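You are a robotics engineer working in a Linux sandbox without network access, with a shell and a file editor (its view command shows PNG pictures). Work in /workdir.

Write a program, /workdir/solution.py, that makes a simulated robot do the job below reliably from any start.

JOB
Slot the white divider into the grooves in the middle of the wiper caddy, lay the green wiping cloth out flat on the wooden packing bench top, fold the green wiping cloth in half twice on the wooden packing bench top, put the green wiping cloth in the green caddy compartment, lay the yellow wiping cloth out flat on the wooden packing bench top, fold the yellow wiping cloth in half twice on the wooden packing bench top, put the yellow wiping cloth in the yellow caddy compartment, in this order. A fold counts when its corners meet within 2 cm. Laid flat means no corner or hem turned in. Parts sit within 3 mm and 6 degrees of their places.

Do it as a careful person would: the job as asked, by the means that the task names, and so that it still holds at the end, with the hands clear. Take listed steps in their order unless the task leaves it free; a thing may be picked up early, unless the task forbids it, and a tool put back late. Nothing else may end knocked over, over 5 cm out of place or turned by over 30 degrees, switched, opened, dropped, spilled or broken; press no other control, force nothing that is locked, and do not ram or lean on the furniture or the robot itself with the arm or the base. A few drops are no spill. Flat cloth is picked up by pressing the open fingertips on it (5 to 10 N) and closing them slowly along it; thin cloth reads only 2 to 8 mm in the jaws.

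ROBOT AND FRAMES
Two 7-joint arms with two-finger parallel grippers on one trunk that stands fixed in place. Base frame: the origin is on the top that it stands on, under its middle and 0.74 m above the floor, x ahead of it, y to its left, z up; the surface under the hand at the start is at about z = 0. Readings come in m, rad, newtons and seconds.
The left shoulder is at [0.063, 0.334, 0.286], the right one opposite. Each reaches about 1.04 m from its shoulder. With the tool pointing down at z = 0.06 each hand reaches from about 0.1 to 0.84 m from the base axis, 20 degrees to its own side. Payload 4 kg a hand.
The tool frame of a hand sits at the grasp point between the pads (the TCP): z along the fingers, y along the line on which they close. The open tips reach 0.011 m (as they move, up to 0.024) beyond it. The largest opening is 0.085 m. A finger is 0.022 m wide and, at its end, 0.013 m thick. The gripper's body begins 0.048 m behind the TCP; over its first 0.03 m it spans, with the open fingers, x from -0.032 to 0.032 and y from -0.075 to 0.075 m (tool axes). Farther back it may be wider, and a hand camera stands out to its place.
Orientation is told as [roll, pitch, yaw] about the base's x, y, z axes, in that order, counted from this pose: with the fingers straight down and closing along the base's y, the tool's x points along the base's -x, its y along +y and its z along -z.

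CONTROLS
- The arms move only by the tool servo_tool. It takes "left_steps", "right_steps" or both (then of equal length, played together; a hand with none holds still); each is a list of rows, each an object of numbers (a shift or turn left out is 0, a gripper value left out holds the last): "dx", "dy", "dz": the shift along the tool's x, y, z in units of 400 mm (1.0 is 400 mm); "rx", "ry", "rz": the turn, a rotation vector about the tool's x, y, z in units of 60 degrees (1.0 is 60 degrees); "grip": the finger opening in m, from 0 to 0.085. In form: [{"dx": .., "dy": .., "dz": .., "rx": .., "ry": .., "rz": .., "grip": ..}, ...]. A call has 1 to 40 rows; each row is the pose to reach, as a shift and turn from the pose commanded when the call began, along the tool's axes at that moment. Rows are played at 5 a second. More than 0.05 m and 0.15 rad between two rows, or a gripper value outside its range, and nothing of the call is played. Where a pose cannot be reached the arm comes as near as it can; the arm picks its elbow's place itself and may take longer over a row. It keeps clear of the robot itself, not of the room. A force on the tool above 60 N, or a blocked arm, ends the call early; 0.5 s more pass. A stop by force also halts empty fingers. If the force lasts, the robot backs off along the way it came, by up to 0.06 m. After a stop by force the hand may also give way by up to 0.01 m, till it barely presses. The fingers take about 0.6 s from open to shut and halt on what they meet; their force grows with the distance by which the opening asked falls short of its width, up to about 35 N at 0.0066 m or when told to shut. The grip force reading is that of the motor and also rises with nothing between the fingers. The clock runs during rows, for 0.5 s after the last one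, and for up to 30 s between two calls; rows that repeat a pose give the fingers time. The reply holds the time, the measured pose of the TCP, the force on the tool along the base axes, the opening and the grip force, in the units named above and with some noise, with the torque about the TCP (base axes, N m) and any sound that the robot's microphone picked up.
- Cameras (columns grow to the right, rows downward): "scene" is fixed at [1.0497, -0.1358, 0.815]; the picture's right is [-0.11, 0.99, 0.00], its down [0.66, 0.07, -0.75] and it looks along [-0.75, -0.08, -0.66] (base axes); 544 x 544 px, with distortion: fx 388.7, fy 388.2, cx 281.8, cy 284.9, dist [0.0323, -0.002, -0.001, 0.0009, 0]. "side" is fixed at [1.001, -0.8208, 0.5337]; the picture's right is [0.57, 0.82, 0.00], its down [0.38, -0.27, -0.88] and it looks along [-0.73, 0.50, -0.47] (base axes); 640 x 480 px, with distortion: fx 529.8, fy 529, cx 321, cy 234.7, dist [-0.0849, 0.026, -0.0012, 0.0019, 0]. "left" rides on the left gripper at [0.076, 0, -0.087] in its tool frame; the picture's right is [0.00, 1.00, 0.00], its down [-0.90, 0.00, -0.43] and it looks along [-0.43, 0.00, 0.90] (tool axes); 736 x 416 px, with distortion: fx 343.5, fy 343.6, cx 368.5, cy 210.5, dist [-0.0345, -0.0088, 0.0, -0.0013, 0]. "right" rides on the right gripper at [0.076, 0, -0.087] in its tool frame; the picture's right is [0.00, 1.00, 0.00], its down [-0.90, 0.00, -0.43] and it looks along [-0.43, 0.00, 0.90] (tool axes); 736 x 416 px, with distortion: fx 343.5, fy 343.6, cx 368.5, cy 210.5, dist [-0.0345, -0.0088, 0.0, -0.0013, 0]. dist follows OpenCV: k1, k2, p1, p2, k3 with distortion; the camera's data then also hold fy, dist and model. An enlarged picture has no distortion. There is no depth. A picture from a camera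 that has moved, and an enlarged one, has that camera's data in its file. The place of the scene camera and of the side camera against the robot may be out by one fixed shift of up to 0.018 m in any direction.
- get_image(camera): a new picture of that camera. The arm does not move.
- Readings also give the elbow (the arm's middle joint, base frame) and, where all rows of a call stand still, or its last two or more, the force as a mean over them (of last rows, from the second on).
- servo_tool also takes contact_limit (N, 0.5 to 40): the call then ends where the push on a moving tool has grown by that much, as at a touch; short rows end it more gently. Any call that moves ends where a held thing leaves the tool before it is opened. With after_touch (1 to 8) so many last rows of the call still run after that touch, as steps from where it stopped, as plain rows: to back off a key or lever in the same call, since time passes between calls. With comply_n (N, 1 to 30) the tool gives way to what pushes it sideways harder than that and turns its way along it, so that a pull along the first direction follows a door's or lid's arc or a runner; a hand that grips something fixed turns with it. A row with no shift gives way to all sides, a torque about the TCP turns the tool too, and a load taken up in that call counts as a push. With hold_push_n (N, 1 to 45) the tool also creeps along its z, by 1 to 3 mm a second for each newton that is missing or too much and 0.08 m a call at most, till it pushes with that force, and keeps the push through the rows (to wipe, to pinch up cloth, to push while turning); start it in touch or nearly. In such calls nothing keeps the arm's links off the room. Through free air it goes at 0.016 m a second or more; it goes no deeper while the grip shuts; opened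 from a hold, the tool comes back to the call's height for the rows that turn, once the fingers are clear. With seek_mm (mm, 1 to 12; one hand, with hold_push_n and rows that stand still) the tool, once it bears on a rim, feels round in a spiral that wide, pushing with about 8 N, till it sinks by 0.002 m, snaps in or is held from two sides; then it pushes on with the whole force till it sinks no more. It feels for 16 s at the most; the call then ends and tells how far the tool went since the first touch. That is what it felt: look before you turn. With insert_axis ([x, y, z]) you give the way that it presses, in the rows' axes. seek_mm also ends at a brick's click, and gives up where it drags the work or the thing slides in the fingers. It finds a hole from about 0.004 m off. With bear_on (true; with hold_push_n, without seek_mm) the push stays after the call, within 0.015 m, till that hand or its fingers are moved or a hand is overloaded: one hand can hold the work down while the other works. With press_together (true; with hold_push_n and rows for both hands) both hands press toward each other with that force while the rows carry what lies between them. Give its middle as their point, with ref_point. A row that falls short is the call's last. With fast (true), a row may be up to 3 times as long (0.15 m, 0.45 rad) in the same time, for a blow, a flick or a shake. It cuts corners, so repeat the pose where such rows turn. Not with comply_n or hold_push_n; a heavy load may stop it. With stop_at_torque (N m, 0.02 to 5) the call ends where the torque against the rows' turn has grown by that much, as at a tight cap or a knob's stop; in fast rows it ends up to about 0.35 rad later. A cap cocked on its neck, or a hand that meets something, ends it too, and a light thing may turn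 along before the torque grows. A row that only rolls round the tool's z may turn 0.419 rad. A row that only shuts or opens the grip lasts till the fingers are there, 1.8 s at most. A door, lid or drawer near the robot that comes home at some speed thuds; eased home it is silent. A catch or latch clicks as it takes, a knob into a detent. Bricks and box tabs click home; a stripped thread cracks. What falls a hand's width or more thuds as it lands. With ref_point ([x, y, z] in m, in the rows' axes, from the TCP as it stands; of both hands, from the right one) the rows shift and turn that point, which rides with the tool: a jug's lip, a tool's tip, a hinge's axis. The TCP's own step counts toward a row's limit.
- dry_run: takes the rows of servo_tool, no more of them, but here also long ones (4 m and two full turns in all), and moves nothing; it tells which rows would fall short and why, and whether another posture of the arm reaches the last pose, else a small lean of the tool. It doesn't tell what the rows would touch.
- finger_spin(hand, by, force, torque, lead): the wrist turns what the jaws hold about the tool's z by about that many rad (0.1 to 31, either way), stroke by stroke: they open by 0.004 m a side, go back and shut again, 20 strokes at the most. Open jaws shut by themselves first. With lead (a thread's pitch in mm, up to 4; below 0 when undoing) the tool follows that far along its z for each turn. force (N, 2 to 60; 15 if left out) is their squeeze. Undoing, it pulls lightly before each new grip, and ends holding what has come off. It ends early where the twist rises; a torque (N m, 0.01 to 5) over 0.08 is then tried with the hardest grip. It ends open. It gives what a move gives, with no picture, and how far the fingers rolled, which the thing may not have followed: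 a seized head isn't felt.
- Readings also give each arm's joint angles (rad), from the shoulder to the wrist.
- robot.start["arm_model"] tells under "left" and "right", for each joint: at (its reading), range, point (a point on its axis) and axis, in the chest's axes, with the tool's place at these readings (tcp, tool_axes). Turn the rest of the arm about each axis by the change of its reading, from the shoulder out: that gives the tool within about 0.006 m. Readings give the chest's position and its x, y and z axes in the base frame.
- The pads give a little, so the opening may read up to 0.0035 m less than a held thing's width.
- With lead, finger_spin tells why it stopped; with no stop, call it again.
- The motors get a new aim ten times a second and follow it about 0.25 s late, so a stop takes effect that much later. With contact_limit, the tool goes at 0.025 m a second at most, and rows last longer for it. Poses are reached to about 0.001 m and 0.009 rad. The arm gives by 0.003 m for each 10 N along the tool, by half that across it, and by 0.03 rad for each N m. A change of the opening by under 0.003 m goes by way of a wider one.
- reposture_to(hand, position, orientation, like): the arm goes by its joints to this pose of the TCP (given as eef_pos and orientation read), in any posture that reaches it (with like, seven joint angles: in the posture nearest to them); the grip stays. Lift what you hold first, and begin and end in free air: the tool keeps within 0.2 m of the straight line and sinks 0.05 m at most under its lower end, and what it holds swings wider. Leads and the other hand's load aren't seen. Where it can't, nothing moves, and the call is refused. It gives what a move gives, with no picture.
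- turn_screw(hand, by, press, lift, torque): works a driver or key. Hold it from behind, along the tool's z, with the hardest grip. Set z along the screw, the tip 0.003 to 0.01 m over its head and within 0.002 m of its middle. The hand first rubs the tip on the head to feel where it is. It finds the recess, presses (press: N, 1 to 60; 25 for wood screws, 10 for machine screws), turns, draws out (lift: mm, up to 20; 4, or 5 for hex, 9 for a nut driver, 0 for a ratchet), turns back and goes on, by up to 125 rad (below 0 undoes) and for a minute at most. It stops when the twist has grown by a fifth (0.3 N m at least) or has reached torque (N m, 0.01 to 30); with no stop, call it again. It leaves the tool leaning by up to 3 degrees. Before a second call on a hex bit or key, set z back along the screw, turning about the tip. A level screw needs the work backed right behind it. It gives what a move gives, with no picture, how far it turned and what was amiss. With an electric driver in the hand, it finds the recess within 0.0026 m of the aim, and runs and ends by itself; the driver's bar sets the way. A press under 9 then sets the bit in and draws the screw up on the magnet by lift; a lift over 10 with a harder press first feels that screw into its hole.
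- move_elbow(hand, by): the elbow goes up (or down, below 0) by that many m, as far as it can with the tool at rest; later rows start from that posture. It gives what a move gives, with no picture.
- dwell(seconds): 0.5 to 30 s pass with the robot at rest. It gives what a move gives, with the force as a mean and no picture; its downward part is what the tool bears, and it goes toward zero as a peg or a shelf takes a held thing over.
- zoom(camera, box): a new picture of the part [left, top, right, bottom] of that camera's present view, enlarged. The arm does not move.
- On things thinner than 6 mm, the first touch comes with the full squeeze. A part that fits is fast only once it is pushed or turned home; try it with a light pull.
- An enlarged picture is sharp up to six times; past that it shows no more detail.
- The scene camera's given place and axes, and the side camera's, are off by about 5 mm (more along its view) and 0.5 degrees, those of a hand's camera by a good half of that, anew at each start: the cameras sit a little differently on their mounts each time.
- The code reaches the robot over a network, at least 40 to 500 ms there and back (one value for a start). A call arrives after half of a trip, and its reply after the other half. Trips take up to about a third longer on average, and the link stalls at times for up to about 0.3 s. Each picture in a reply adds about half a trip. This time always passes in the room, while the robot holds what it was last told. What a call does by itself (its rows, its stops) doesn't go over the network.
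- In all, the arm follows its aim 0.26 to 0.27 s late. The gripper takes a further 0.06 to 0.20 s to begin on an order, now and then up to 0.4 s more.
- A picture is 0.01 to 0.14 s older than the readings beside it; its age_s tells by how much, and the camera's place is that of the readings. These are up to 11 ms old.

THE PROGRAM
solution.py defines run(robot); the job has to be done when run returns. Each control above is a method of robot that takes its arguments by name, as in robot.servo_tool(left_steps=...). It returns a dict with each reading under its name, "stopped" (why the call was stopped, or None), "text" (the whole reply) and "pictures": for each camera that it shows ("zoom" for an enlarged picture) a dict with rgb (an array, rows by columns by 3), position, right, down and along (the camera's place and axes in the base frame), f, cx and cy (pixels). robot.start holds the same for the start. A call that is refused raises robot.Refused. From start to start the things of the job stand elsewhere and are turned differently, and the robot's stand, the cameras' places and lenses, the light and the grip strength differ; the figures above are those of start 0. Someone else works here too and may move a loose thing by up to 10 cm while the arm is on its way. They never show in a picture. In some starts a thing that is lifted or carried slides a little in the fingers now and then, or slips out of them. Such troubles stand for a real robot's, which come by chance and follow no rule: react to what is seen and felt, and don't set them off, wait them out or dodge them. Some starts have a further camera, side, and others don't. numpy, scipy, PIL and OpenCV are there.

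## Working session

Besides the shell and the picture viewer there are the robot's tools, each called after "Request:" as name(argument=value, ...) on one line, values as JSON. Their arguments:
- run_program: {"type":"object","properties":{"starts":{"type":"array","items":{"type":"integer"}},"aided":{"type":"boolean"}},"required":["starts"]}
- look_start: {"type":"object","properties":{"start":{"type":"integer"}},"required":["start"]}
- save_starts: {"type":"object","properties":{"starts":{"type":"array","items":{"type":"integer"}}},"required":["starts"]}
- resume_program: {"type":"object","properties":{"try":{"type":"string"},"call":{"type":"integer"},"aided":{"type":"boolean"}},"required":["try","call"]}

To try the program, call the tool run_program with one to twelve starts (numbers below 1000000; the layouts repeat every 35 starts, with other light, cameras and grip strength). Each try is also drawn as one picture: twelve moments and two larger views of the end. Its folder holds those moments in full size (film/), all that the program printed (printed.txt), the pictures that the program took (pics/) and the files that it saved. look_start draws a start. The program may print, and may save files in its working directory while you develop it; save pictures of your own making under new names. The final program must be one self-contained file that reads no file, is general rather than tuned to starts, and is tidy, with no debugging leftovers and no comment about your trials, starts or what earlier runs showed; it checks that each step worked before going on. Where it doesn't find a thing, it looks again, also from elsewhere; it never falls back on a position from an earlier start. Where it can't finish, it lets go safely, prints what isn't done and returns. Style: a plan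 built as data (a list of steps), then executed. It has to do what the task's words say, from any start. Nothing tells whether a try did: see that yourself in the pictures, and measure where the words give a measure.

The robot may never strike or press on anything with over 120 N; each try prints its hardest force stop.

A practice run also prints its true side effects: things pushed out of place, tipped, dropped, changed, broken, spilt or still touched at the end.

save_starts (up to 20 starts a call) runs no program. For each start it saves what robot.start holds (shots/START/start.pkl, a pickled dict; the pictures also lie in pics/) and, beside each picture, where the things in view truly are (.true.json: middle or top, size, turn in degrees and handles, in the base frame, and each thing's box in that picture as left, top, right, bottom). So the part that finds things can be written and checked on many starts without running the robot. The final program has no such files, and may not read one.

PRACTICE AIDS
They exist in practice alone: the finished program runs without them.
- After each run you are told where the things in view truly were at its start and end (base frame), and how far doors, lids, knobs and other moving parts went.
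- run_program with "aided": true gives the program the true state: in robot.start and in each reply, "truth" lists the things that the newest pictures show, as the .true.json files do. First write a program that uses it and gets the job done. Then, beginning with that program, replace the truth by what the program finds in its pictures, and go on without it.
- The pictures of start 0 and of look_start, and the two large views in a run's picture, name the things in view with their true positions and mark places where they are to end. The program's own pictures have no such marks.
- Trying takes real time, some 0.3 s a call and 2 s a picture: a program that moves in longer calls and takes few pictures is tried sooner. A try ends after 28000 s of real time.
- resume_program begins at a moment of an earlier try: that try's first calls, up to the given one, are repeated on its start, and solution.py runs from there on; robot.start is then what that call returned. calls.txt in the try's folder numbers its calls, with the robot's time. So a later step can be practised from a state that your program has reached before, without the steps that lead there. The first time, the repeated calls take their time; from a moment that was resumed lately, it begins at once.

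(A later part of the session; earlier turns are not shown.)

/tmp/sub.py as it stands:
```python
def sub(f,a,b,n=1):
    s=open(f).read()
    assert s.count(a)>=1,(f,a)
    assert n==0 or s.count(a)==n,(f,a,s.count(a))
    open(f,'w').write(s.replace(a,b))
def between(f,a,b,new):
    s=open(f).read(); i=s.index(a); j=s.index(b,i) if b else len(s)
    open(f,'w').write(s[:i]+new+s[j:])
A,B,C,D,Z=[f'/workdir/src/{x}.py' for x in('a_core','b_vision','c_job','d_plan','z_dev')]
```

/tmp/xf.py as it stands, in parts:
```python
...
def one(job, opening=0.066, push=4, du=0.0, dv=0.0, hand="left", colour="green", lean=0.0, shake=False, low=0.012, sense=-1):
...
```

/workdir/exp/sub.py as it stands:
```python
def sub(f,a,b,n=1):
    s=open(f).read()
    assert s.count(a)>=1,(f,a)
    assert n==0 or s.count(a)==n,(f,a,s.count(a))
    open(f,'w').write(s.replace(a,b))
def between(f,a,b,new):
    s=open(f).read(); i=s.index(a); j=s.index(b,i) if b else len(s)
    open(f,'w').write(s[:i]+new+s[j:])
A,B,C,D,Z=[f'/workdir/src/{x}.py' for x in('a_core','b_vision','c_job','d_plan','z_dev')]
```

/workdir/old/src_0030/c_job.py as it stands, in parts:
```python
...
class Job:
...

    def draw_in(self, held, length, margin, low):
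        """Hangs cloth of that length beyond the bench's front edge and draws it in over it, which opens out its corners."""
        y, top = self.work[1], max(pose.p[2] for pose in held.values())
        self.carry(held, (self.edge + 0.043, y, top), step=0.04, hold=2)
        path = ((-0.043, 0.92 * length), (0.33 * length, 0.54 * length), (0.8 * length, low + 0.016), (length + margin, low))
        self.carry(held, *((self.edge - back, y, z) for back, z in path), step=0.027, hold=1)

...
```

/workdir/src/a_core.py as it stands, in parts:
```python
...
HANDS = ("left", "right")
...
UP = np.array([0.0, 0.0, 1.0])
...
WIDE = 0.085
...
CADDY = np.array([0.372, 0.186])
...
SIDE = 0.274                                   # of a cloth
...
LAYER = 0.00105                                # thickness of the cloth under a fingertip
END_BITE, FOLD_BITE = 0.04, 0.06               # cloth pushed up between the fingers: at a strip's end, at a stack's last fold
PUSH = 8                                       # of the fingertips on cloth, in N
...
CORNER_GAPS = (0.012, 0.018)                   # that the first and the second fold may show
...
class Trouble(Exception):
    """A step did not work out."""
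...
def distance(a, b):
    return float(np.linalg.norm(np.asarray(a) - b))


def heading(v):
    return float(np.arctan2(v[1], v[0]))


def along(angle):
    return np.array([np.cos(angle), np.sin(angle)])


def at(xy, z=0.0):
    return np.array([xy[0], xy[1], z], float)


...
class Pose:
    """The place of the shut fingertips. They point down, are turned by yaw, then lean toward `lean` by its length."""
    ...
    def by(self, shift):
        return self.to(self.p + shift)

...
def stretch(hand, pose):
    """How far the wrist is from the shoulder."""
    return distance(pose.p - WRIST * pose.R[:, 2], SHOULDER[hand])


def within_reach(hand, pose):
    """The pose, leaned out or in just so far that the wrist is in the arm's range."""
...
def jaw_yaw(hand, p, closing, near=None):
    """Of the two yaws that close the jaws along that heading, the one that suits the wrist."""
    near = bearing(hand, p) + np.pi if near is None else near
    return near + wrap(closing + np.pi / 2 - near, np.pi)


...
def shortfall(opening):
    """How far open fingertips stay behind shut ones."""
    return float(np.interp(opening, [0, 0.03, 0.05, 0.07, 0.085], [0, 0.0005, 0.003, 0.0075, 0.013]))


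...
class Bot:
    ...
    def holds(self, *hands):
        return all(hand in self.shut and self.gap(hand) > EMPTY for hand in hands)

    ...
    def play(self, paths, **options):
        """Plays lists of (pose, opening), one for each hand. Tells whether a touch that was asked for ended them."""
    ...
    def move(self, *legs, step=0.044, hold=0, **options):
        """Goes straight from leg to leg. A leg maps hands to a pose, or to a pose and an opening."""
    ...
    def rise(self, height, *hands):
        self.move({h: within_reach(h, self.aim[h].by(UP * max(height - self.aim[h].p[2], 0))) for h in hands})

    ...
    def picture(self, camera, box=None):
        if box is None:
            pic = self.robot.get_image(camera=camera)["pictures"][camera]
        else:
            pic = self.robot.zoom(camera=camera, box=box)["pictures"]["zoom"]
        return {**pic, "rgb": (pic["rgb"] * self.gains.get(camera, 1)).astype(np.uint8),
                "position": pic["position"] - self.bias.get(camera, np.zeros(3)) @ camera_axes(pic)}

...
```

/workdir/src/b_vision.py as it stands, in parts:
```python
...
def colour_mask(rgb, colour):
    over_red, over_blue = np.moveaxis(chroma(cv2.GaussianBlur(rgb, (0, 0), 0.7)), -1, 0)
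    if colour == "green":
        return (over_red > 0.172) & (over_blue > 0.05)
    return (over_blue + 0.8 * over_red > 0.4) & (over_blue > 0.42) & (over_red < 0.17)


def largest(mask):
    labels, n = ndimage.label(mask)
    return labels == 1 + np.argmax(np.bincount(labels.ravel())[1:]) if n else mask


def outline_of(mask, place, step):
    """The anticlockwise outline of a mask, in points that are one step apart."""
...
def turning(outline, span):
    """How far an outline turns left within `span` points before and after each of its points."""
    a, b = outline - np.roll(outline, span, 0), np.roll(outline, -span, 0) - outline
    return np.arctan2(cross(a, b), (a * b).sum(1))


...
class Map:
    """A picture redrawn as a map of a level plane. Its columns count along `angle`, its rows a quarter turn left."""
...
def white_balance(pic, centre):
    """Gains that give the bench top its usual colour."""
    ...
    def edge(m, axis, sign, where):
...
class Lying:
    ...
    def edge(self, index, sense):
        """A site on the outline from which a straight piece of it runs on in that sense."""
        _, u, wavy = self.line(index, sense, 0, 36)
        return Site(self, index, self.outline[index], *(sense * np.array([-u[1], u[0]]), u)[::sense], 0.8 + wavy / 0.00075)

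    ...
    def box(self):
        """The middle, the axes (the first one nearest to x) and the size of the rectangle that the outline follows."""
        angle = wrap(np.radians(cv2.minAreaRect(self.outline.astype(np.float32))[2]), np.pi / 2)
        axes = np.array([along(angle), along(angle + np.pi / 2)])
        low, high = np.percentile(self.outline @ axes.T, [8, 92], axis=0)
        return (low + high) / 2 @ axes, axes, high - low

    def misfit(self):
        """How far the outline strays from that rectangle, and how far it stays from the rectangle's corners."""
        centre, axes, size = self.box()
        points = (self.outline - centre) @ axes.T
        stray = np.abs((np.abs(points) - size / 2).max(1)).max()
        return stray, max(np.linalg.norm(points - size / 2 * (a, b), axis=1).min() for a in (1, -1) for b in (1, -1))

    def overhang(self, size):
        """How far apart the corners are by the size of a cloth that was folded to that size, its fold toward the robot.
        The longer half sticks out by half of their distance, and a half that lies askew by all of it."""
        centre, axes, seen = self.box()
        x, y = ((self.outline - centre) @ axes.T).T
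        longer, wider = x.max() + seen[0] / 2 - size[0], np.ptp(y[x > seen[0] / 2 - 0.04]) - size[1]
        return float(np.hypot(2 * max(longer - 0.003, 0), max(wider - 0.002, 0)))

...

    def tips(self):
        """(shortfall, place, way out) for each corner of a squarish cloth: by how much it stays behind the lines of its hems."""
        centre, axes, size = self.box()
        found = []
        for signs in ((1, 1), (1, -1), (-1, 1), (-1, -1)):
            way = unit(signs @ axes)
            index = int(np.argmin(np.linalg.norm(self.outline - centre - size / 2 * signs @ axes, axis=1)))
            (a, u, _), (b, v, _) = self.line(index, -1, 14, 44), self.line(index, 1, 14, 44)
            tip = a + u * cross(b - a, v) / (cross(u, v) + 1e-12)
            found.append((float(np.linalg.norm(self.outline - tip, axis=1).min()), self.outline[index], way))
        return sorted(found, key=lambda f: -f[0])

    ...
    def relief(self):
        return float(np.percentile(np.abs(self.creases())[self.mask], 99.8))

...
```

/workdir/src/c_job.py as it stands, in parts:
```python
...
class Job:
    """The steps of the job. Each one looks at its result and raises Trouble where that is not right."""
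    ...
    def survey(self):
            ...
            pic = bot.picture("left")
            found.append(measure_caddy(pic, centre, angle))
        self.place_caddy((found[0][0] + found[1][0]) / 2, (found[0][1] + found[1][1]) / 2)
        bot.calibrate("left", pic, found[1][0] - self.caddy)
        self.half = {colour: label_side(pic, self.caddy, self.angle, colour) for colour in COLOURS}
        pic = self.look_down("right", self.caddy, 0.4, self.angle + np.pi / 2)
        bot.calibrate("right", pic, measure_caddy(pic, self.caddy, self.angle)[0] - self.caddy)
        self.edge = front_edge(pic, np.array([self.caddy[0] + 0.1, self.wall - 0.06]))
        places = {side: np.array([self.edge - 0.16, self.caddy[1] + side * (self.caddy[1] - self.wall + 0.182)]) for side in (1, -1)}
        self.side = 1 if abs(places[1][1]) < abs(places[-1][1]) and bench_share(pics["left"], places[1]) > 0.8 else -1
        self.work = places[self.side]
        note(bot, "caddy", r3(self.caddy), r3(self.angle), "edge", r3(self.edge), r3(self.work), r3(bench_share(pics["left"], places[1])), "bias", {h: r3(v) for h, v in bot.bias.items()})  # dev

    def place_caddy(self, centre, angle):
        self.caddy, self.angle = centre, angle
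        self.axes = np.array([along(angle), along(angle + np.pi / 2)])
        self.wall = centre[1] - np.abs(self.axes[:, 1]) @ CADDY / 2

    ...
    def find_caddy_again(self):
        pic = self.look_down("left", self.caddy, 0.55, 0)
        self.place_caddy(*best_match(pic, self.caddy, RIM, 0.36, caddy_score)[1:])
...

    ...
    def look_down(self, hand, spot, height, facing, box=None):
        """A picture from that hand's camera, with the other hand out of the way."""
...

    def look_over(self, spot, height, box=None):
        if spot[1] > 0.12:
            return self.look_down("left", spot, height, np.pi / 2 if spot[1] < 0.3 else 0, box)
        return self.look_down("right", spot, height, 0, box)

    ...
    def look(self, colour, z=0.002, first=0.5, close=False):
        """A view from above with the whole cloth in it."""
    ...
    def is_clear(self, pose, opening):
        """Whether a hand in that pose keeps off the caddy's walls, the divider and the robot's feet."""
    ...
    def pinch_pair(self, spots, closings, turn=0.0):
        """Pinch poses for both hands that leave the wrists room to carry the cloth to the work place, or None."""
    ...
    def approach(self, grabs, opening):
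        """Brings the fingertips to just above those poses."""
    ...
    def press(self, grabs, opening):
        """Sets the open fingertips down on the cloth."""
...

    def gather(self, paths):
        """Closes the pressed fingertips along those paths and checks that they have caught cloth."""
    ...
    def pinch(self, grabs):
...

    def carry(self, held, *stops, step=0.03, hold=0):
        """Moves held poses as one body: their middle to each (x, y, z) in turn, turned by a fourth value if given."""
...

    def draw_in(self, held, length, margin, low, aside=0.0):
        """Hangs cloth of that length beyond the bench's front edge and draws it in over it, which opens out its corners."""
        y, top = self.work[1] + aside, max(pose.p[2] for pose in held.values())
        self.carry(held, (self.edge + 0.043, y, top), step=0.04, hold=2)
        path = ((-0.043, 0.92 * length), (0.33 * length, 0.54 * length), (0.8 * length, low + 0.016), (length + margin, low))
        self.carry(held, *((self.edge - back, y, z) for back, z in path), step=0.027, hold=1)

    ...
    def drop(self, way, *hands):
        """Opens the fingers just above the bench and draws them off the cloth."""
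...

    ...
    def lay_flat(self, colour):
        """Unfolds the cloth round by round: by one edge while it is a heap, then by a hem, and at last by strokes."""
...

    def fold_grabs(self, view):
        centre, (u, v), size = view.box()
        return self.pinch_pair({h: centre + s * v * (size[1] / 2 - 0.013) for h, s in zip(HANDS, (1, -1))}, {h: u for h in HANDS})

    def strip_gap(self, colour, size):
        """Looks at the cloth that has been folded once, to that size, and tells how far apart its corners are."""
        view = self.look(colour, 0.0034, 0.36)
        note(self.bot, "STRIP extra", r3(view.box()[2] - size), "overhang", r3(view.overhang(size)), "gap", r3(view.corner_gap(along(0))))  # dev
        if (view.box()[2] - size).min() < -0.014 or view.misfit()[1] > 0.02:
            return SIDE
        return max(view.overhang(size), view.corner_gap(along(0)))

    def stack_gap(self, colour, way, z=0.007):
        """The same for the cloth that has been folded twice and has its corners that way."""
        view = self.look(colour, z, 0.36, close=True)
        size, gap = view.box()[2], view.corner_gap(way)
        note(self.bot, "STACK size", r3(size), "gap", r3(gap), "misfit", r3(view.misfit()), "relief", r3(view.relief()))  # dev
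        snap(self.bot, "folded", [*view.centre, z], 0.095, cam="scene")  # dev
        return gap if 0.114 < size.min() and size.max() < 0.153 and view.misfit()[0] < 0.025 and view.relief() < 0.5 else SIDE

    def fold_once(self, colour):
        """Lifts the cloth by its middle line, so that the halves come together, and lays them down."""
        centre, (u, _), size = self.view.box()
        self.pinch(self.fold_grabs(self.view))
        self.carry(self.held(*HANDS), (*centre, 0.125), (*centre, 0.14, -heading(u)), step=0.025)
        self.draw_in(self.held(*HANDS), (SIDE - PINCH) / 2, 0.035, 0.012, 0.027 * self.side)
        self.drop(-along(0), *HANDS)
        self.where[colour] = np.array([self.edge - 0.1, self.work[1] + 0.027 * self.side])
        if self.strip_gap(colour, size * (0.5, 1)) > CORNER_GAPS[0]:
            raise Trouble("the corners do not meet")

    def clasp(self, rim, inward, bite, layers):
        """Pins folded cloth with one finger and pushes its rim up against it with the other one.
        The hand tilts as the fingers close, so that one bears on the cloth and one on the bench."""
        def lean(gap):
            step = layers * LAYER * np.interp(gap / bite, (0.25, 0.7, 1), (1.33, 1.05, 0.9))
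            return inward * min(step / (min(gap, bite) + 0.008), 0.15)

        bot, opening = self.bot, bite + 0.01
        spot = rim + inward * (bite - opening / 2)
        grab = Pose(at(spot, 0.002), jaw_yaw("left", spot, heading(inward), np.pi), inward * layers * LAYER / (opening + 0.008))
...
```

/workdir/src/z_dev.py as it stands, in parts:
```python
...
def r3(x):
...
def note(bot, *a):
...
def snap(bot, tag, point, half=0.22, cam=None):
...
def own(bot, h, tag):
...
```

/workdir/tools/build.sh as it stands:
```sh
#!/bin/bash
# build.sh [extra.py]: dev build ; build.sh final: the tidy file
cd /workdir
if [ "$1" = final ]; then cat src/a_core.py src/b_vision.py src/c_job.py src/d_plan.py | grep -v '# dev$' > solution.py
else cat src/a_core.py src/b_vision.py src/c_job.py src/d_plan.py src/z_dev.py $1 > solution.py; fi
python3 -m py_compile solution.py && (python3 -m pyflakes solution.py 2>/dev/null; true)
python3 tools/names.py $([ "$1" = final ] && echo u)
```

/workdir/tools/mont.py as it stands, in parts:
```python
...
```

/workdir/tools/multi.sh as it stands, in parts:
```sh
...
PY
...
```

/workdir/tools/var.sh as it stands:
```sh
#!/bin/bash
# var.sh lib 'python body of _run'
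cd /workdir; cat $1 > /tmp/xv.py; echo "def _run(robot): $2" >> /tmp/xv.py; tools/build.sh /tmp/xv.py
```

```bash
cd /workdir; python3 - <<'E'
exec(open('/tmp/sub.py').read())
sub(A,'END_BITE, FOLD_BITE = 0.04, 0.06               # cloth pushed up between the fingers: at a strip\'s end, at a stack\'s last fold',
 'FLAP = 0.028                                   # by which a cloth that is folded once sticks out over the bench\'s front edge\nBITE = 0.06                                    # of a folded cloth that is pushed up between the fingers')
between(B,'    def overhang(self, size):','    def tips(self):','''    def overhang(self, width, way):
        """How far apart the hems are that lie that way, in a cloth that was folded to that width.
        The longer half sticks out by half of their distance."""
        centre, (_, v), size = self.box()
        return 2 * max(((self.outline - centre) @ v * np.sign(v @ way)).max() + size[1] / 2 - width - 0.003, 0)

    def corner_gaps(self, way):
        """How far apart the layers' corners show in the outline of a folded cloth: at each of its corners, the farthest that way first."""
        centre, axes, size = self.box()
        m = Map(self.pic, centre, self.z, size.max() / 2 + 0.05, 0.0004)
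        outline = outline_of(largest(ndimage.binary_opening(colour_mask(m.rgb, self.colour) & m.seen)), m.place, m.step)
        bend = turning(outline, 5)
        tips = outline[(bend == ndimage.maximum_filter1d(bend, 9, mode="wrap")) & (bend > 0.55)]
        corners = sorted((centre + size / 2 * (a, b) @ axes for a in (1, -1) for b in (1, -1)), key=lambda c: -c @ way)
        groups = [tips[np.linalg.norm(tips - corner, axis=1) < 0.045] for corner in corners]
        return [max((distance(a, b) for a in group for b in group), default=SIDE) for group in groups]

''')
between(C,'    def fold_grabs(self, view):',None,'''    def fold_grabs(self, view):
        """Pinches at both ends of the middle line that points at the bench's front edge."""
        centre, (u, v), size = view.box()
        return self.pinch_pair({h: centre + s * self.side * u * (size[0] / 2 - 0.013) for h, s in zip(HANDS, (1, -1))}, {h: v for h in HANDS})

    def stack_gap(self, colour, way, z=0.007):
        """Looks at the cloth that has been folded twice and has its corners that way, and tells how far apart they are."""
        view = self.look(colour, z, 0.36, close=True)
        size, gap = view.box()[2], max(view.corner_gaps(way)[:2])
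        note(self.bot, "STACK size", r3(size), "gap", r3(gap), "misfit", r3(view.misfit()), "relief", r3(view.relief()))  # dev
        snap(self.bot, "folded", [*view.centre, z], 0.095, cam="scene")  # dev
        return gap if 0.114 < size.min() and size.max() < 0.153 and view.misfit()[0] < 0.025 and view.relief() < 0.5 else SIDE

    def fold_once(self, colour):
        """Lifts the cloth by its middle line, so that the halves come together, and lays them down away from the caddy,
        with one end sticking out over the bench's front edge."""
        centre, (u, _), size = self.view.box()
        self.length, way = size[0], np.array([0.0, self.side])
        goal = np.array([self.brink + FLAP - size[0] / 2, self.side * max(abs(self.work[1]) + 0.045, 0.11)])
        self.pinch(self.fold_grabs(self.view))
        self.carry(self.held(*HANDS), (*centre, 0.125), (*centre, 0.14, -heading(u)), step=0.025)
        held = self.held(*HANDS)
        self.carry(held, at(goal - 0.14 * way, 0.135), hold=2)
        path = ((-0.08, 0.105), (-0.03, 0.065), (0.023, 0.022), (0.048, 0.012))
        self.carry(held, *(at(goal + s * way, z) for s, z in path), step=0.025, hold=1)
        self.drop(way, *HANDS)
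        self.where[colour] = goal
        view = self.look(colour, 0.0034, 0.36)
        extra, gap = view.box()[2] - size * (1, 0.5), max(view.overhang(size[1] / 2, -way), view.corner_gaps(-way - (1, 0))[0])
        note(self.bot, "STRIP extra", r3(extra), "overhang", r3(view.overhang(size[1] / 2, -way)), "gap", r3(gap))  # dev
        if extra.min() < -0.02 or gap > CORNER_GAPS[0]:
            raise Trouble("the corners do not meet")

    def scoop(self, hand, rim, out):
        """Takes the flap that sticks out over the bench's edge at that place: one finger lifts it, the other one closes on it."""
        def pose(ahead, z, opening, lean):
            tip = Pose(at(rim + ahead * out, z), np.pi + self.side * np.pi / 2 + heading(out), -lean * out)
            return tip.by(tip.R[:, 2] * shortfall(opening) - at(out * np.cos(lean), -np.sin(lean)) * opening / 2)

        bot = self.bot
        lean = max(lean for lean in np.arange(0, 0.63, 0.02) if not lean or stretch(hand, pose(0.04, 0, WIDE, lean)) < 0.725)
        low = 0.008 - WIDE * np.sin(lean)
        note(bot, "scoop lean", r3(lean), r3(low))  # dev
        bot.move({hand: (within_reach(hand, pose(0.04, 0.06, WIDE, lean)), WIDE)}, {hand: pose(0.04, low + 0.015, WIDE, lean)})
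        snap(bot, "before", at(rim), 0.08, cam="side")  # dev
        bot.move({hand: pose(0.03, low, WIDE, lean)}, {hand: pose(0.006, low, WIDE, lean)}, step=0.012, hold=1)
        snap(bot, "under", at(rim), 0.08, cam="side")  # dev
        path = ((0.01, -0.024, WIDE), (0.01, -0.016, WIDE), (0.008, -0.008, WIDE), (0.006, 0, 0.075), (0.003, 0.006, 0.065))
        path += tuple((-0.002, 0.008, opening) for opening in (0.055, 0.044, 0.033, 0.022, 0.011, 0, 0))
        bot.play({hand: [(pose(*row, lean), row[2]) for row in path]})
        note(bot, "scooped", bot.gap(hand), bot.last[hand + "_finger_force"], bot.last[hand + "_ft_force"])  # dev
        snap(bot, "shut", at(rim), 0.08, cam="side")  # dev
        own(bot, hand, "shut")  # dev

    def fold_again(self, colour):
        """Turns the end that sticks out over onto the other end. The fingers open as they go on, and lay the flap down ahead."""
        bot, hand = self.bot, "left" if self.side > 0 else "right"
        centre, (u, _), size = self.view.box()
        middle = centre + u * (self.length - size[0]) / 2
        reach = (self.brink - middle[0]) / u[0]
        note(bot, "flap", r3(self.length / 2 - reach), "angle", r3(heading(u)))  # dev
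        self.scoop(hand, middle + u * reach, u)
        if not bot.holds(hand):
            raise Trouble("the end was missed")
        start = bot.aim[hand]
        path = ((0.97, 0.025, 0.9), (0.75, 0.06, 0.6), (0.35, 0.092, 0.3), (-0.1, 0.1, 0), (-0.55, 0.072, 0), (-0.9, 0.032, 0), (-1, 0.012, 0))
        bot.move(*({hand: Pose(at(middle + u * s * reach, z), start.yaw, start.lean * share)} for s, z, share in path), step=0.02, hold=1)
        note(bot, "placed", bot.gap(hand), bot.last[hand + "_finger_force"])  # dev
        snap(bot, "placed", at(middle - u * 0.06), 0.11, cam="side")  # dev
        bot.play({hand: [(bot.aim[hand].by(at(-u * (gap - 0.004) / 2)), gap) for gap in (0.012, 0.02, 0.028, 0.028)]})
        bot.move(*({hand: within_reach(hand, bot.aim[hand].by(at(-u * s, z)))} for s, z in ((0.012, 0.004), (0.028, 0.014), (0.03, 0.12))), step=0.02)
        self.where[colour] = middle - u * SIDE / 4
        if self.stack_gap(colour, -u) > CORNER_GAPS[1]:
            raise Trouble("the corners do not meet")

    def clasp(self, rim, inward):
        """Pins the folded cloth with one finger and pushes its last fold up against it with the other one.
        The hand is tilted, so that one finger bears on the cloth and one on the bench."""
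        bot, opening = self.bot, BITE + 0.012
        spot = rim + inward * (BITE - opening / 2)
        grab = Pose(at(spot, 0.002), jaw_yaw("left", spot, heading(inward), np.pi + self.side), inward * 0.06)
        self.press({"left": grab if self.is_clear(grab, opening) else None}, opening)
        start = bot.aim["left"]
        self.gather({"left": [(start.by(at(inward * 0.45 * (opening - max(gap, 0.004)))), gap) for gap in np.linspace(opening, 0, 15)[1:]]})
        own(bot, "left", "clasp")  # dev
        bot.move({"left": Pose(bot.aim["left"].p + 0.012 * UP, start.yaw)}, hold=1)
        note(bot, "clasped", bot.gap("left"), bot.last["left_finger_force"])  # dev

    def unclasp(self, way):
        """Opens the fingers while they go on that way, so that the fold falls forward, and takes them up."""
        bot = self.bot
        bot.play({"left": [(bot.aim["left"].by(at(way * (gap - 0.012) / 3)), gap) for gap in (0.02, 0.028, 0.036, 0.044, 0.044)]})
        bot.move(*({"left": bot.aim["left"].by(at(way * s, z))} for s, z in ((0.002, 0.012), (0.015, 0.035), (0.015, 0.13))), step=0.025)

    def stow(self, colour):
        """Draws the folded cloth by its last fold round to the caddy, and over the rim into its compartment."""
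        bot = self.bot
        self.find_caddy_again()
        centre, (u, _), size = self.look(colour, 0.007, 0.36).box()
        goal, way = self.caddy + self.half[colour] * self.axes[0] * (CADDY[0] / 4 + 0.002), -self.side * self.axes[1]
        self.clasp(centre + u * size[0] / 2, -u)
        start, gate = bot.aim["left"], goal - 0.175 * way
        guides = np.array([start.p[:2], start.p[:2] + 0.07 * u, gate - 0.07 * way, gate])
        t = np.linspace(0, 1, 21)[:, None]
        curve = np.hstack([(1 - t) ** 3, 3 * t * (1 - t) ** 2, 3 * t ** 2 * (1 - t), t ** 3]) @ guides
        turns = np.unwrap([heading(v) for v in (u, *(curve[2:] - curve[:-2]), way)]) - heading(u)
        bot.move(*({"left": Pose(at(xy, 0.018), start.yaw + turn)} for xy, turn in zip(curve, turns)), step=0.02)
        note(bot, "turned", bot.gap("left"), bot.last["left_finger_force"])  # dev
        snap(bot, "turned", at(gate - 0.04 * way), 0.12, cam="scene")  # dev
        path = ((-0.15, 0.035), (-0.115, 0.06), (-0.07, 0.06), (-0.023, 0.04), (0.012, 0.025), (0.027, 0.014))
        self.carry(self.held("left"), *(at(goal + s * way, z) for s, z in path), step=0.02, hold=1)
        note(bot, "inside", bot.gap("left"), bot.last["left_finger_force"])  # dev
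        self.unclasp(way)
        self.where[colour] = goal
        gap = self.stack_gap(colour, -way, 0.011)
        note(bot, "STOW off", r3(self.view.centre - goal), r3(np.abs((self.view.outline - goal) @ self.axes.T).max(0)))  # dev
        if np.abs((self.view.outline - goal) @ self.axes.T).max() > CADDY[1] / 2:
            raise Trouble("the cloth is not inside its compartment")
        if gap > CORNER_GAPS[1] + 0.001:
            raise Trouble("the fold has come apart")
''')
sub(C,'''margin, low, aside=0.0):''','margin, low):')
sub(C,'self.work[1] + aside, max','self.work[1], max')
sub(C,'''        return self.look_down("right", spot, height, 0, box)''','''        return self.look_down("right", spot, height, -np.pi / 2 if abs(spot[1] + 0.11) < 0.04 and spot[0] > 0.3 else 0, box)''')
sub(C,'''        places = {side: np.array([self.edge - 0.16''','''        self.brink = self.edge + 0.006
        places = {side: np.array([self.edge - 0.16''')
E
cat > /tmp/xi.py <<'E'
def setup(robot, caddy=(0.345, 0.315), work=(0.4, 0.04), side=-1, edge=0.556, where=None):
    job = Job(robot); job.place_caddy(np.array(caddy), 0.0); job.edge = edge; job.brink = 0.563; job.work = np.array(work); job.side = side
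    job.half = {"green": 1, "yellow": -1}; job.length = 0.274
    for h in HANDS:
        job.bot.gains[h] = white_balance(job.bot.picture(h), job.bot.aim[h].p[:2] * (0.8, 0.5))
    job.where["green"] = job.work if where is None else np.array(where)
    return job
def feel(job, hand, y):
    bot = job.bot; p = Pose((0.585, y, 0.08), np.pi)
    bot.move({hand: (p, 0)}, {hand: p.by(-0.092 * UP)}, hold=1)
    bot.move({hand: bot.aim[hand].by((-0.03, 0, 0))}, contact_limit=4)
    note(bot, "feel", np.round(bot.aim[hand].p, 4), bot.last[hand + "_ft_force"])
    bot.move({hand: p.by(-0.092 * UP)}, {hand: p}); bot.shut.clear()
def go(robot, half=1, f=False):
    job = setup(robot); job.lay_flat("green")
    with suppress(Trouble): job.fold_once("green")
    if f: feel(job, "right", -0.26)
    with suppress(Trouble): job.fold_again("green")
    job.half["green"] = half; job.stow("green")
E
tools/var.sh /tmp/xi.py 'go(robot, 1, True)'
```

```text
undefined set() set()
```

Request:
resume_program(try="048_start8", call=43)

```text
start 8: the program ran to its end; ended at 226 s after 61 calls; force stops 0; side effects: none; picture: runs/104_start8/film.png
truly, at the start (base frame, m): white divider middle [0.415, 0.525, 0.018], turned 48.0 degrees; green wiping cloth middle [0.404, -0.317, 0.016]; wooden packing bench top top [0.17, 0.175, 0.0], turned -90.0 degrees; green caddy compartment top [0.44, 0.315, 0.004], turned 90.0 degrees; yellow wiping cloth middle [0.132, -0.185, 0.021]; yellow caddy compartment top [0.25, 0.315, 0.004], turned 90.0 degrees; wiper caddy middle [0.345, 0.315, 0.02], turned 90.0 degrees
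truly, at the end (base frame, m): white divider middle [0.415, 0.525, 0.018], turned 48.0 degrees; green wiping cloth middle [0.441, 0.31, 0.009]; wooden packing bench top top [0.17, 0.175, 0.0], turned -90.0 degrees; green caddy compartment top [0.44, 0.315, 0.004], turned 90.0 degrees; yellow wiping cloth middle [0.132, -0.185, 0.021]; yellow caddy compartment top [0.25, 0.315, 0.004], turned 90.0 degrees; wiper caddy middle [0.345, 0.315, 0.02], turned 90.0 degrees
truly, parts that move: blue sample box left side turns from 90 (shut) to 0 (open) degrees: 0 at the start, 0 to 0 on the way, 0 at the end
```

```bash
cd /workdir; cat runs/104_start8/log.txt | cut -c1-220; cat runs/104_start8/printed.txt; tools/multi.sh '104' 380 4 '.'
```

```text
[109] look 1 g area 0.963 at [0.401, 0.046] flaws [0.8, 1.6, 1.6, 2.5] hems [1.9] box [0.27, 0.273] misfit [0.017, 0.007] relief 0.25
[109] IRON right [-0.996, -0.085] 0.08
[116] spread [(-0.01, 4.7)]
[121] look 2 g area 0.991 at [0.372, 0.045] flaws [1.1, 1.5, 1.7, 2.0] hems [2.3] box [0.274, 0.272] misfit [0.005, 0.005] relief 0.09
[121] FLAT
[133] pinch [('l', [0.249, 0.037, 0.002], [0.003, -0.007], 0.0025), ('r', [0.497, 0.053, 0.002], [0.006, 0.003], 0.0025)]
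[149] settle right [1.1, 0.6, 0.7, 1.3, -0.2, 1.5, -2.0] [0.7, 0.6, 0.0, 1.3, 0.0, 1.3, -2.1] [0.8, 0.6, 0.1, 1.3, 0.1, 1.5, -2.3]
[149] look 3 g area 0.501 at [0.453, -0.109] flaws [1.2, 1.3, 1.9, 2.6] hems [2.4] box [0.274, 0.137] misfit [0.006, 0.004] relief 0.09
[149] STRIP extra [-0.0, 0.001] overhang 0.0 gap 0.01
[155] feel [ 0.581  -0.2612 -0.0109] [0.2, 0.1, -0.3]
[157] flap 0.027 angle -0.01
[157] scoop lean 0.6 -0.04
[166] scooped 0.0022 32.8 [0.7, 0.6, -0.8]
[171] placed 0.0022 32.4
[177] look 9 g area 0.259 at [0.376, -0.108] flaws [1.5, 2.2, 2.6, 4.7] hems [7.2] box [0.139, 0.141] misfit [0.006, 0.007] relief 0.22
[177] STACK size [0.139, 0.141] gap 0.016 misfit [0.006, 0.007] relief 0.222
[186] caddy [0.344, 0.315] -0.005
[193] settle left [-0.1, 0.5, 0.6, 1.2, -0.3, 1.6, 0.1] [-0.5, 0.4, 0.0, 1.2, 0.0, 1.5, 0.1] [-0.4, 0.4, 0.1, 1.2, -0.0, 1.5, -0.1]
[193] look 12 g area 0.259 at [0.377, -0.109] flaws [1.3, 2.1, 2.5, 4.4] hems [7.1] box [0.139, 0.14] misfit [0.006, 0.006] relief 0.20
[209] pinch [('l', [0.397, -0.111, 0.003], [-0.052, -0.004], 0.0059)]
[211] clasped 0.0033 32.7
[217] turned 0.0033 32.7
[221] inside 0.0033 32.9
[226] look 16 g area 0.258 at [0.443, 0.31] flaws [1.5, 2.4, 2.6, 2.9] hems [6.3] box [0.141, 0.137] misfit [0.004, 0.006] relief 0.22
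[226] STACK size [0.141, 0.137] gap 0.0 misfit [0.004, 0.006] relief 0.22
[226] STOW off [0.004, -0.005] [0.076, 0.073]
104
```

View /workdir/view/a.png

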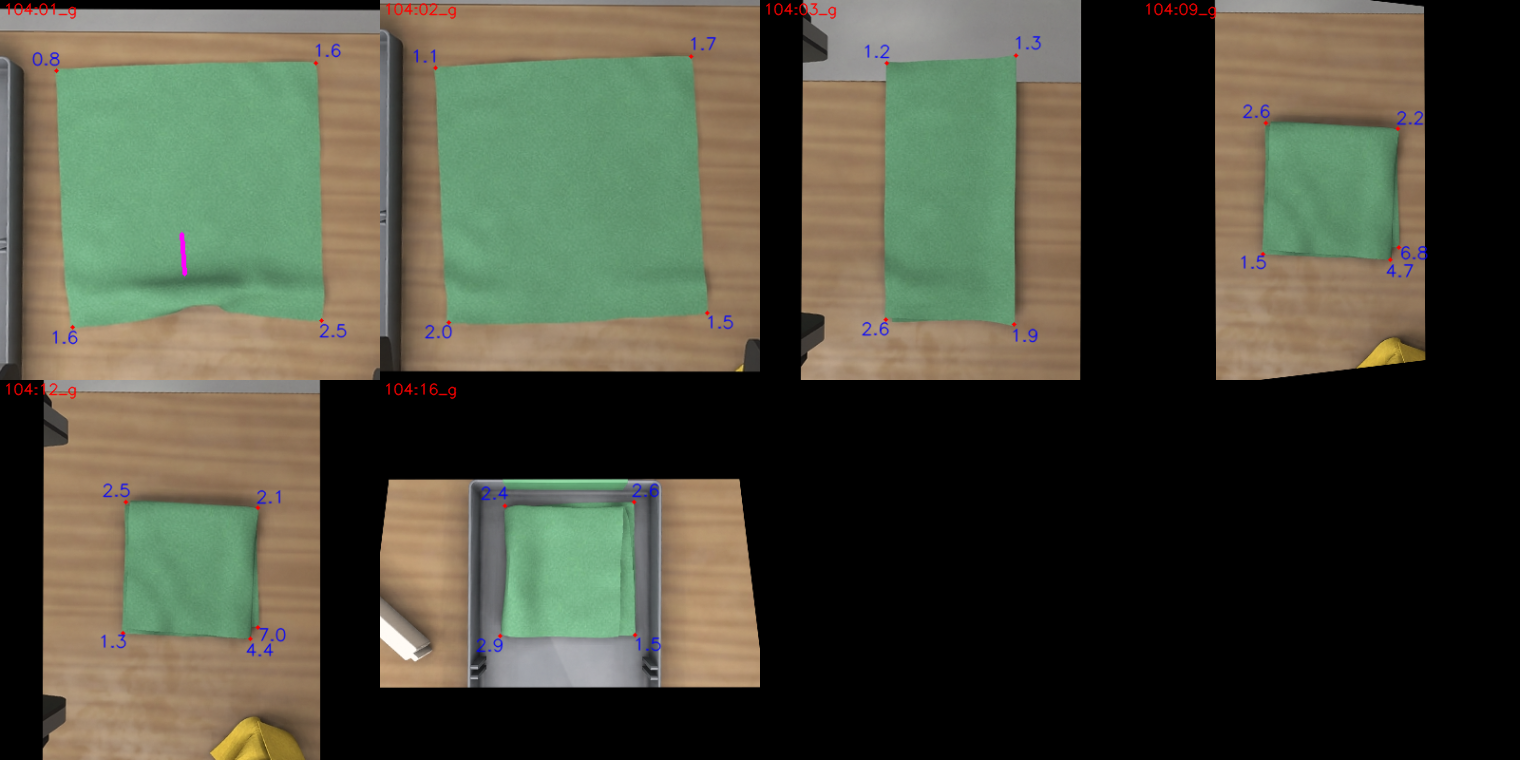

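```bash
cd /workdir; tools/multi.sh '104' 400 4 'before|under|shut|placed|fine|folded|clasp|turned'; ls runs/104_start8/*.png
```

```text
104
runs/104_start8/film.png
runs/104_start8/v01_g.png
runs/104_start8/v02_g.png
runs/104_start8/v03_g.png
runs/104_start8/v04_before.png
runs/104_start8/v05_under.png
runs/104_start8/v06_shut.png
runs/104_start8/v07_shut.png
runs/104_start8/v08_placed.png
runs/104_start8/v09_g.png
runs/104_start8/v10_fine.png
runs/104_start8/v11_folded.png
runs/104_start8/v12_g.png
runs/104_start8/v13_fine.png
runs/104_start8/v14_clasp.png
runs/104_start8/v15_turned.png
runs/104_start8/v16_g.png
runs/104_start8/v17_fine.png
runs/104_start8/v18_folded.png
```

View /workdir/view/a.png

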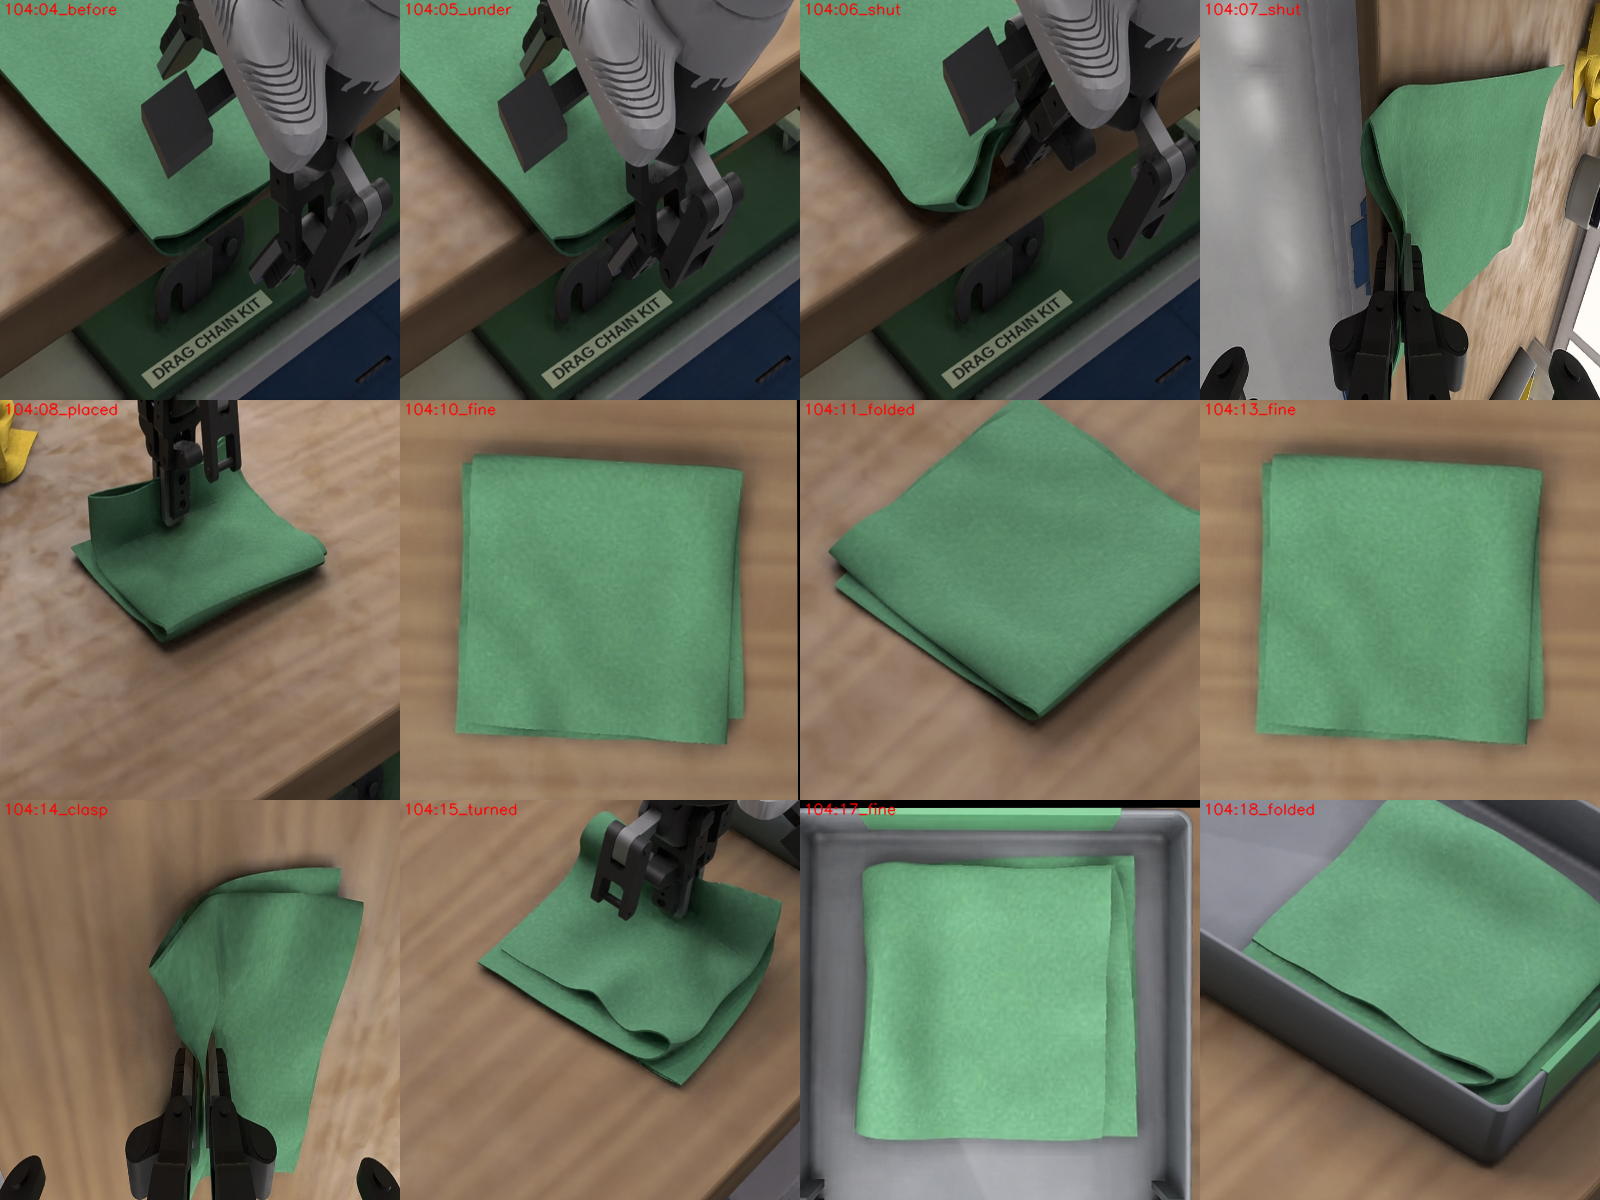

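```bash
cd /workdir; python3 - <<'E'
exec(open('/tmp/sub.py').read())
sub(C,'''        if spot[1] > 0.12:''','''        if spot[1] > 0.065:''')
sub(C,'''-np.pi / 2 if abs(spot[1] + 0.11) < 0.04 and spot[0] > 0.3 else 0, box)''','0, box)')
sub(C,'centre + s * self.side * u * (size[0] / 2 - 0.013)','centre + s * u * (size[0] / 2 - 0.013)')
sub(C,'''lays them down away from the caddy,
        with one end''','''lays them down sideways,
        with one end''')
sub(C,'np.array([0.0, self.side])','along(np.pi / 2)')
sub(C,'self.side * max(abs(self.work[1]) + 0.045, 0.11)','self.work[1] + 0.045')
between(C,'    def scoop(self, hand, rim, out):',None,'''    def scoop(self, centre, out):
        """Takes the flap that sticks out from the bench's edge that way: one finger lifts it, the other one closes on it.
        Gives the distance from the cloth's centre to the fingertips."""
        def pose(ahead, z, opening, lean):
            tip = Pose(at(centre + (reach + ahead) * out, z), np.pi + self.side * np.pi / 2 + heading(out), -lean * out)
            return tip.by(tip.R[:, 2] * shortfall(opening) - at(out * np.cos(lean), -np.sin(lean)) * opening / 2)

        bot, reach = self.bot, (self.brink - centre[0]) / out[0]
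        lean = max(lean for lean in np.arange(0, 0.63, 0.02) if not lean or stretch("left", pose(0.04, 0, WIDE, lean)) < 0.725)
        low = 0.018 - WIDE * np.sin(lean)
        note(bot, "scoop lean", r3(lean), r3(low))  # dev
        bot.move({"left": (within_reach("left", pose(0.04, 0.06, WIDE, lean)), WIDE)}, {"left": pose(0.04, low + 0.015, WIDE, lean)})
        path = ((0.036, low, WIDE), (0.024, low, WIDE), (0.014, low, WIDE), (0.012, -0.018, WIDE), (0.008, -0.008, WIDE), (0.006, 0, 0.075), (0.003, 0.006, 0.065))
        path += tuple((-0.002, 0.008, opening) for opening in (0.055, 0.044, 0.033, 0.022, 0.011, 0, 0))
        bot.play({"left": [(pose(*row, lean), row[2]) for row in path]})
        note(bot, "scooped", bot.gap("left"), bot.last["left_finger_force"], bot.last["left_ft_force"])  # dev
        own(bot, "left", "shut")  # dev
        if not bot.holds("left"):
            raise Trouble("the cloth's edge was missed")
        return reach

    def unclasp(self, way, opening):
        """Opens the fingers while they go on that way, so that the flap falls forward, and takes them up."""
        bot = self.bot
        start = bot.aim["left"]
        bot.play({"left": [(start.by(at(way * s * 0.011)), 0.008 + s * (opening - 0.008)) for s in (0.3, 0.65, 1, 1)]})

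    def fold_again(self, colour):
        """Turns the end that sticks out over onto the other end. The fingers open as they go on, and lay the flap down ahead."""
        bot = self.bot
        centre, (u, v), size = self.view.box()
        middle = centre + u * (self.length - size[0]) / 2
        reach = self.scoop(middle, u)
        note(bot, "flap", r3(self.length / 2 - reach), "angle", r3(heading(u)))  # dev
        start = bot.aim["left"]
        path = ((0.97, 0.025, 0.9), (0.75, 0.06, 0.6), (0.35, 0.092, 0.3), (-0.1, 0.1, 0), (-0.52, 0.072, 0), (-0.84, 0.032, 0), (-0.93, 0.012, 0))
        bot.move(*({"left": Pose(at(middle + u * s * reach + v * 0.002 * (1 - s), z), start.yaw, start.lean * share)} for s, z, share in path), step=0.02, hold=1)
        note(bot, "placed", bot.gap("left"), bot.last["left_finger_force"])  # dev
        bot.play({"left": [(bot.aim["left"].by(at(-u * (gap - 0.004) / 2)), gap) for gap in (0.012, 0.02, 0.028, 0.028)]})
        bot.move(*({"left": within_reach("left", bot.aim["left"].by(at(-u * s, z)))} for s, z in ((0.012, 0.004), (0.028, 0.014), (0.03, 0.12))), step=0.02)
        self.where[colour] = middle - u * SIDE / 4
        if self.stack_gap(colour, -u) > CORNER_GAPS[1]:
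            raise Trouble("the corners do not meet")

    def slide(self, spot, shift, opening=0.06, push=PUSH):
        """Presses the fingertips on the cloth and slides it over the bench."""
        bot = self.bot
        self.approach({"left": Pose(at(spot, 0.006), np.pi)}, opening)
        start = bot.aim["left"].by(-0.004 * UP)
        bot.play({"left": [(start, opening)] * 6 + [(start.by(at(shift * s)), opening) for s in np.r_[np.linspace(0, 1, 2 + int(np.linalg.norm(shift) / 0.01)), 1]]}, hold_push_n=push)
        note(bot, "slid", r3(bot.aim["left"].p), bot.last["left_ft_force"])  # dev
        bot.rise(0.08, "left")

    def stow(self, colour):
        """Takes the folded cloth by its last fold, and draws it over the rim into its compartment."""
        bot = self.bot
        centre, (u, _), size = self.view.box()
        goal, way = self.caddy + self.half[colour] * self.axes[0] * (CADDY[0] / 4 + 0.002), -self.side * self.axes[1]
        reach = self.scoop(centre, u)
        note(bot, "flap", r3(size[0] / 2 - reach), "angle", r3(heading(u)))  # dev
        start, yaw = bot.aim["left"], np.pi + self.angle
        bot.move(*({"left": Pose(start.p + at(u * s, z), start.yaw, start.lean * share)} for s, z, share in ((0, 0.04, 0.7), (-0.02, 0.09, 0.3), (-0.05, 0.135, 0))), step=0.025)
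        bot.move({"left": Pose(at(goal - 0.14 * way, 0.135), yaw)}, step=0.03, hold=2)
        snap(bot, "hang", at(goal - 0.14 * way, 0.08), 0.12, cam="scene")  # dev
        path = ((-0.1, 0.118), (-0.045, 0.082), (0, 0.058), (0.036, 0.042), (0.038, 0.022))
        self.carry(self.held("left"), *(at(goal + s * way, z) for s, z in path), step=0.018, hold=1)
        note(bot, "inside", bot.gap("left"), bot.last["left_finger_force"], bot.last["left_ft_force"])  # dev
        snap(bot, "inside", at(goal, 0.03), 0.12, cam="scene")  # dev
        bot.play({"left": [(bot.aim["left"].by(at(way * s, z)), gap) for s, z, gap in ((0.001, 0, 0.012), (0.003, 0.002, 0.02), (0.005, 0.005, 0.028), (0.01, 0.012, 0.036), (0.02, 0.024, 0.04), (0.025, 0.05, 0.04), (0.025, 0.09, 0.04))]})
        self.where[colour] = goal
        gap = self.stack_gap(colour, -way, 0.011)
        note(bot, "STOW off", r3(self.view.centre - goal), r3(np.abs((self.view.outline - goal) @ self.axes.T).max(0)))  # dev
        if np.abs((self.view.outline - goal) @ self.axes.T).max() > CADDY[1] / 2:
            raise Trouble("the cloth is not inside its compartment")
        if gap > CORNER_GAPS[1] + 0.001:
            raise Trouble("the fold has come apart")
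''')
E
cat >> /tmp/xi.py <<'E'
def go3(robot, half=1):
    job = setup(robot); job.lay_flat("green")
    with suppress(Trouble): job.fold_once("green")
    with suppress(Trouble): job.fold_again("green")
    for k, (ahead, push) in enumerate(((0.04, 8), (0.0, 4), (-0.035, 14))):
        centre, (u, v), size = job.view.box()
        shift = (job.brink + FLAP - centre[0] - size[0] / 2) / (3 - k) * along(0)
        job.slide(centre + ahead * u, shift, push=push)
        job.where["green"] = centre + shift
        job.look("green", 0.007, 0.36, close=True)
        note(job.bot, "SLIDE", r3(shift), "moved", r3(job.view.box()[0] - centre), r3(job.view.box()[2]), r3(job.view.corner_gaps(-u)))
    job.half["green"] = half; job.stow("green")
E
tools/var.sh /tmp/xi.py 'go3(robot, -1)'
```

```text
undefined set() set()
```

Request:
resume_program(try="048_start8", call=43)

```text
start 8: the program ran to its end; ended at 237 s after 61 calls; force stops 0; side effects: none; picture: runs/105_start8/film.png
truly, at the start (base frame, m): white divider middle [0.415, 0.525, 0.018], turned 48.0 degrees; green wiping cloth middle [0.404, -0.317, 0.016]; wooden packing bench top top [0.17, 0.175, 0.0], turned -90.0 degrees; green caddy compartment top [0.44, 0.315, 0.004], turned 90.0 degrees; yellow wiping cloth middle [0.132, -0.185, 0.021]; yellow caddy compartment top [0.25, 0.315, 0.004], turned 90.0 degrees; wiper caddy middle [0.345, 0.315, 0.02], turned 90.0 degrees
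truly, at the end (base frame, m): white divider middle [0.415, 0.525, 0.018], turned 48.0 degrees; green wiping cloth middle [0.246, 0.329, 0.009]; wooden packing bench top top [0.17, 0.175, 0.0], turned -90.0 degrees; green caddy compartment top [0.44, 0.315, 0.004], turned 90.0 degrees; yellow wiping cloth middle [0.132, -0.185, 0.021]; yellow caddy compartment top [0.25, 0.315, 0.004], turned 90.0 degrees; wiper caddy middle [0.345, 0.315, 0.02], turned 90.0 degrees
truly, parts that move: blue sample box left side turns from 90 (shut) to 0 (open) degrees: 0 at the start, 0 to 0 on the way, 0 at the end
```

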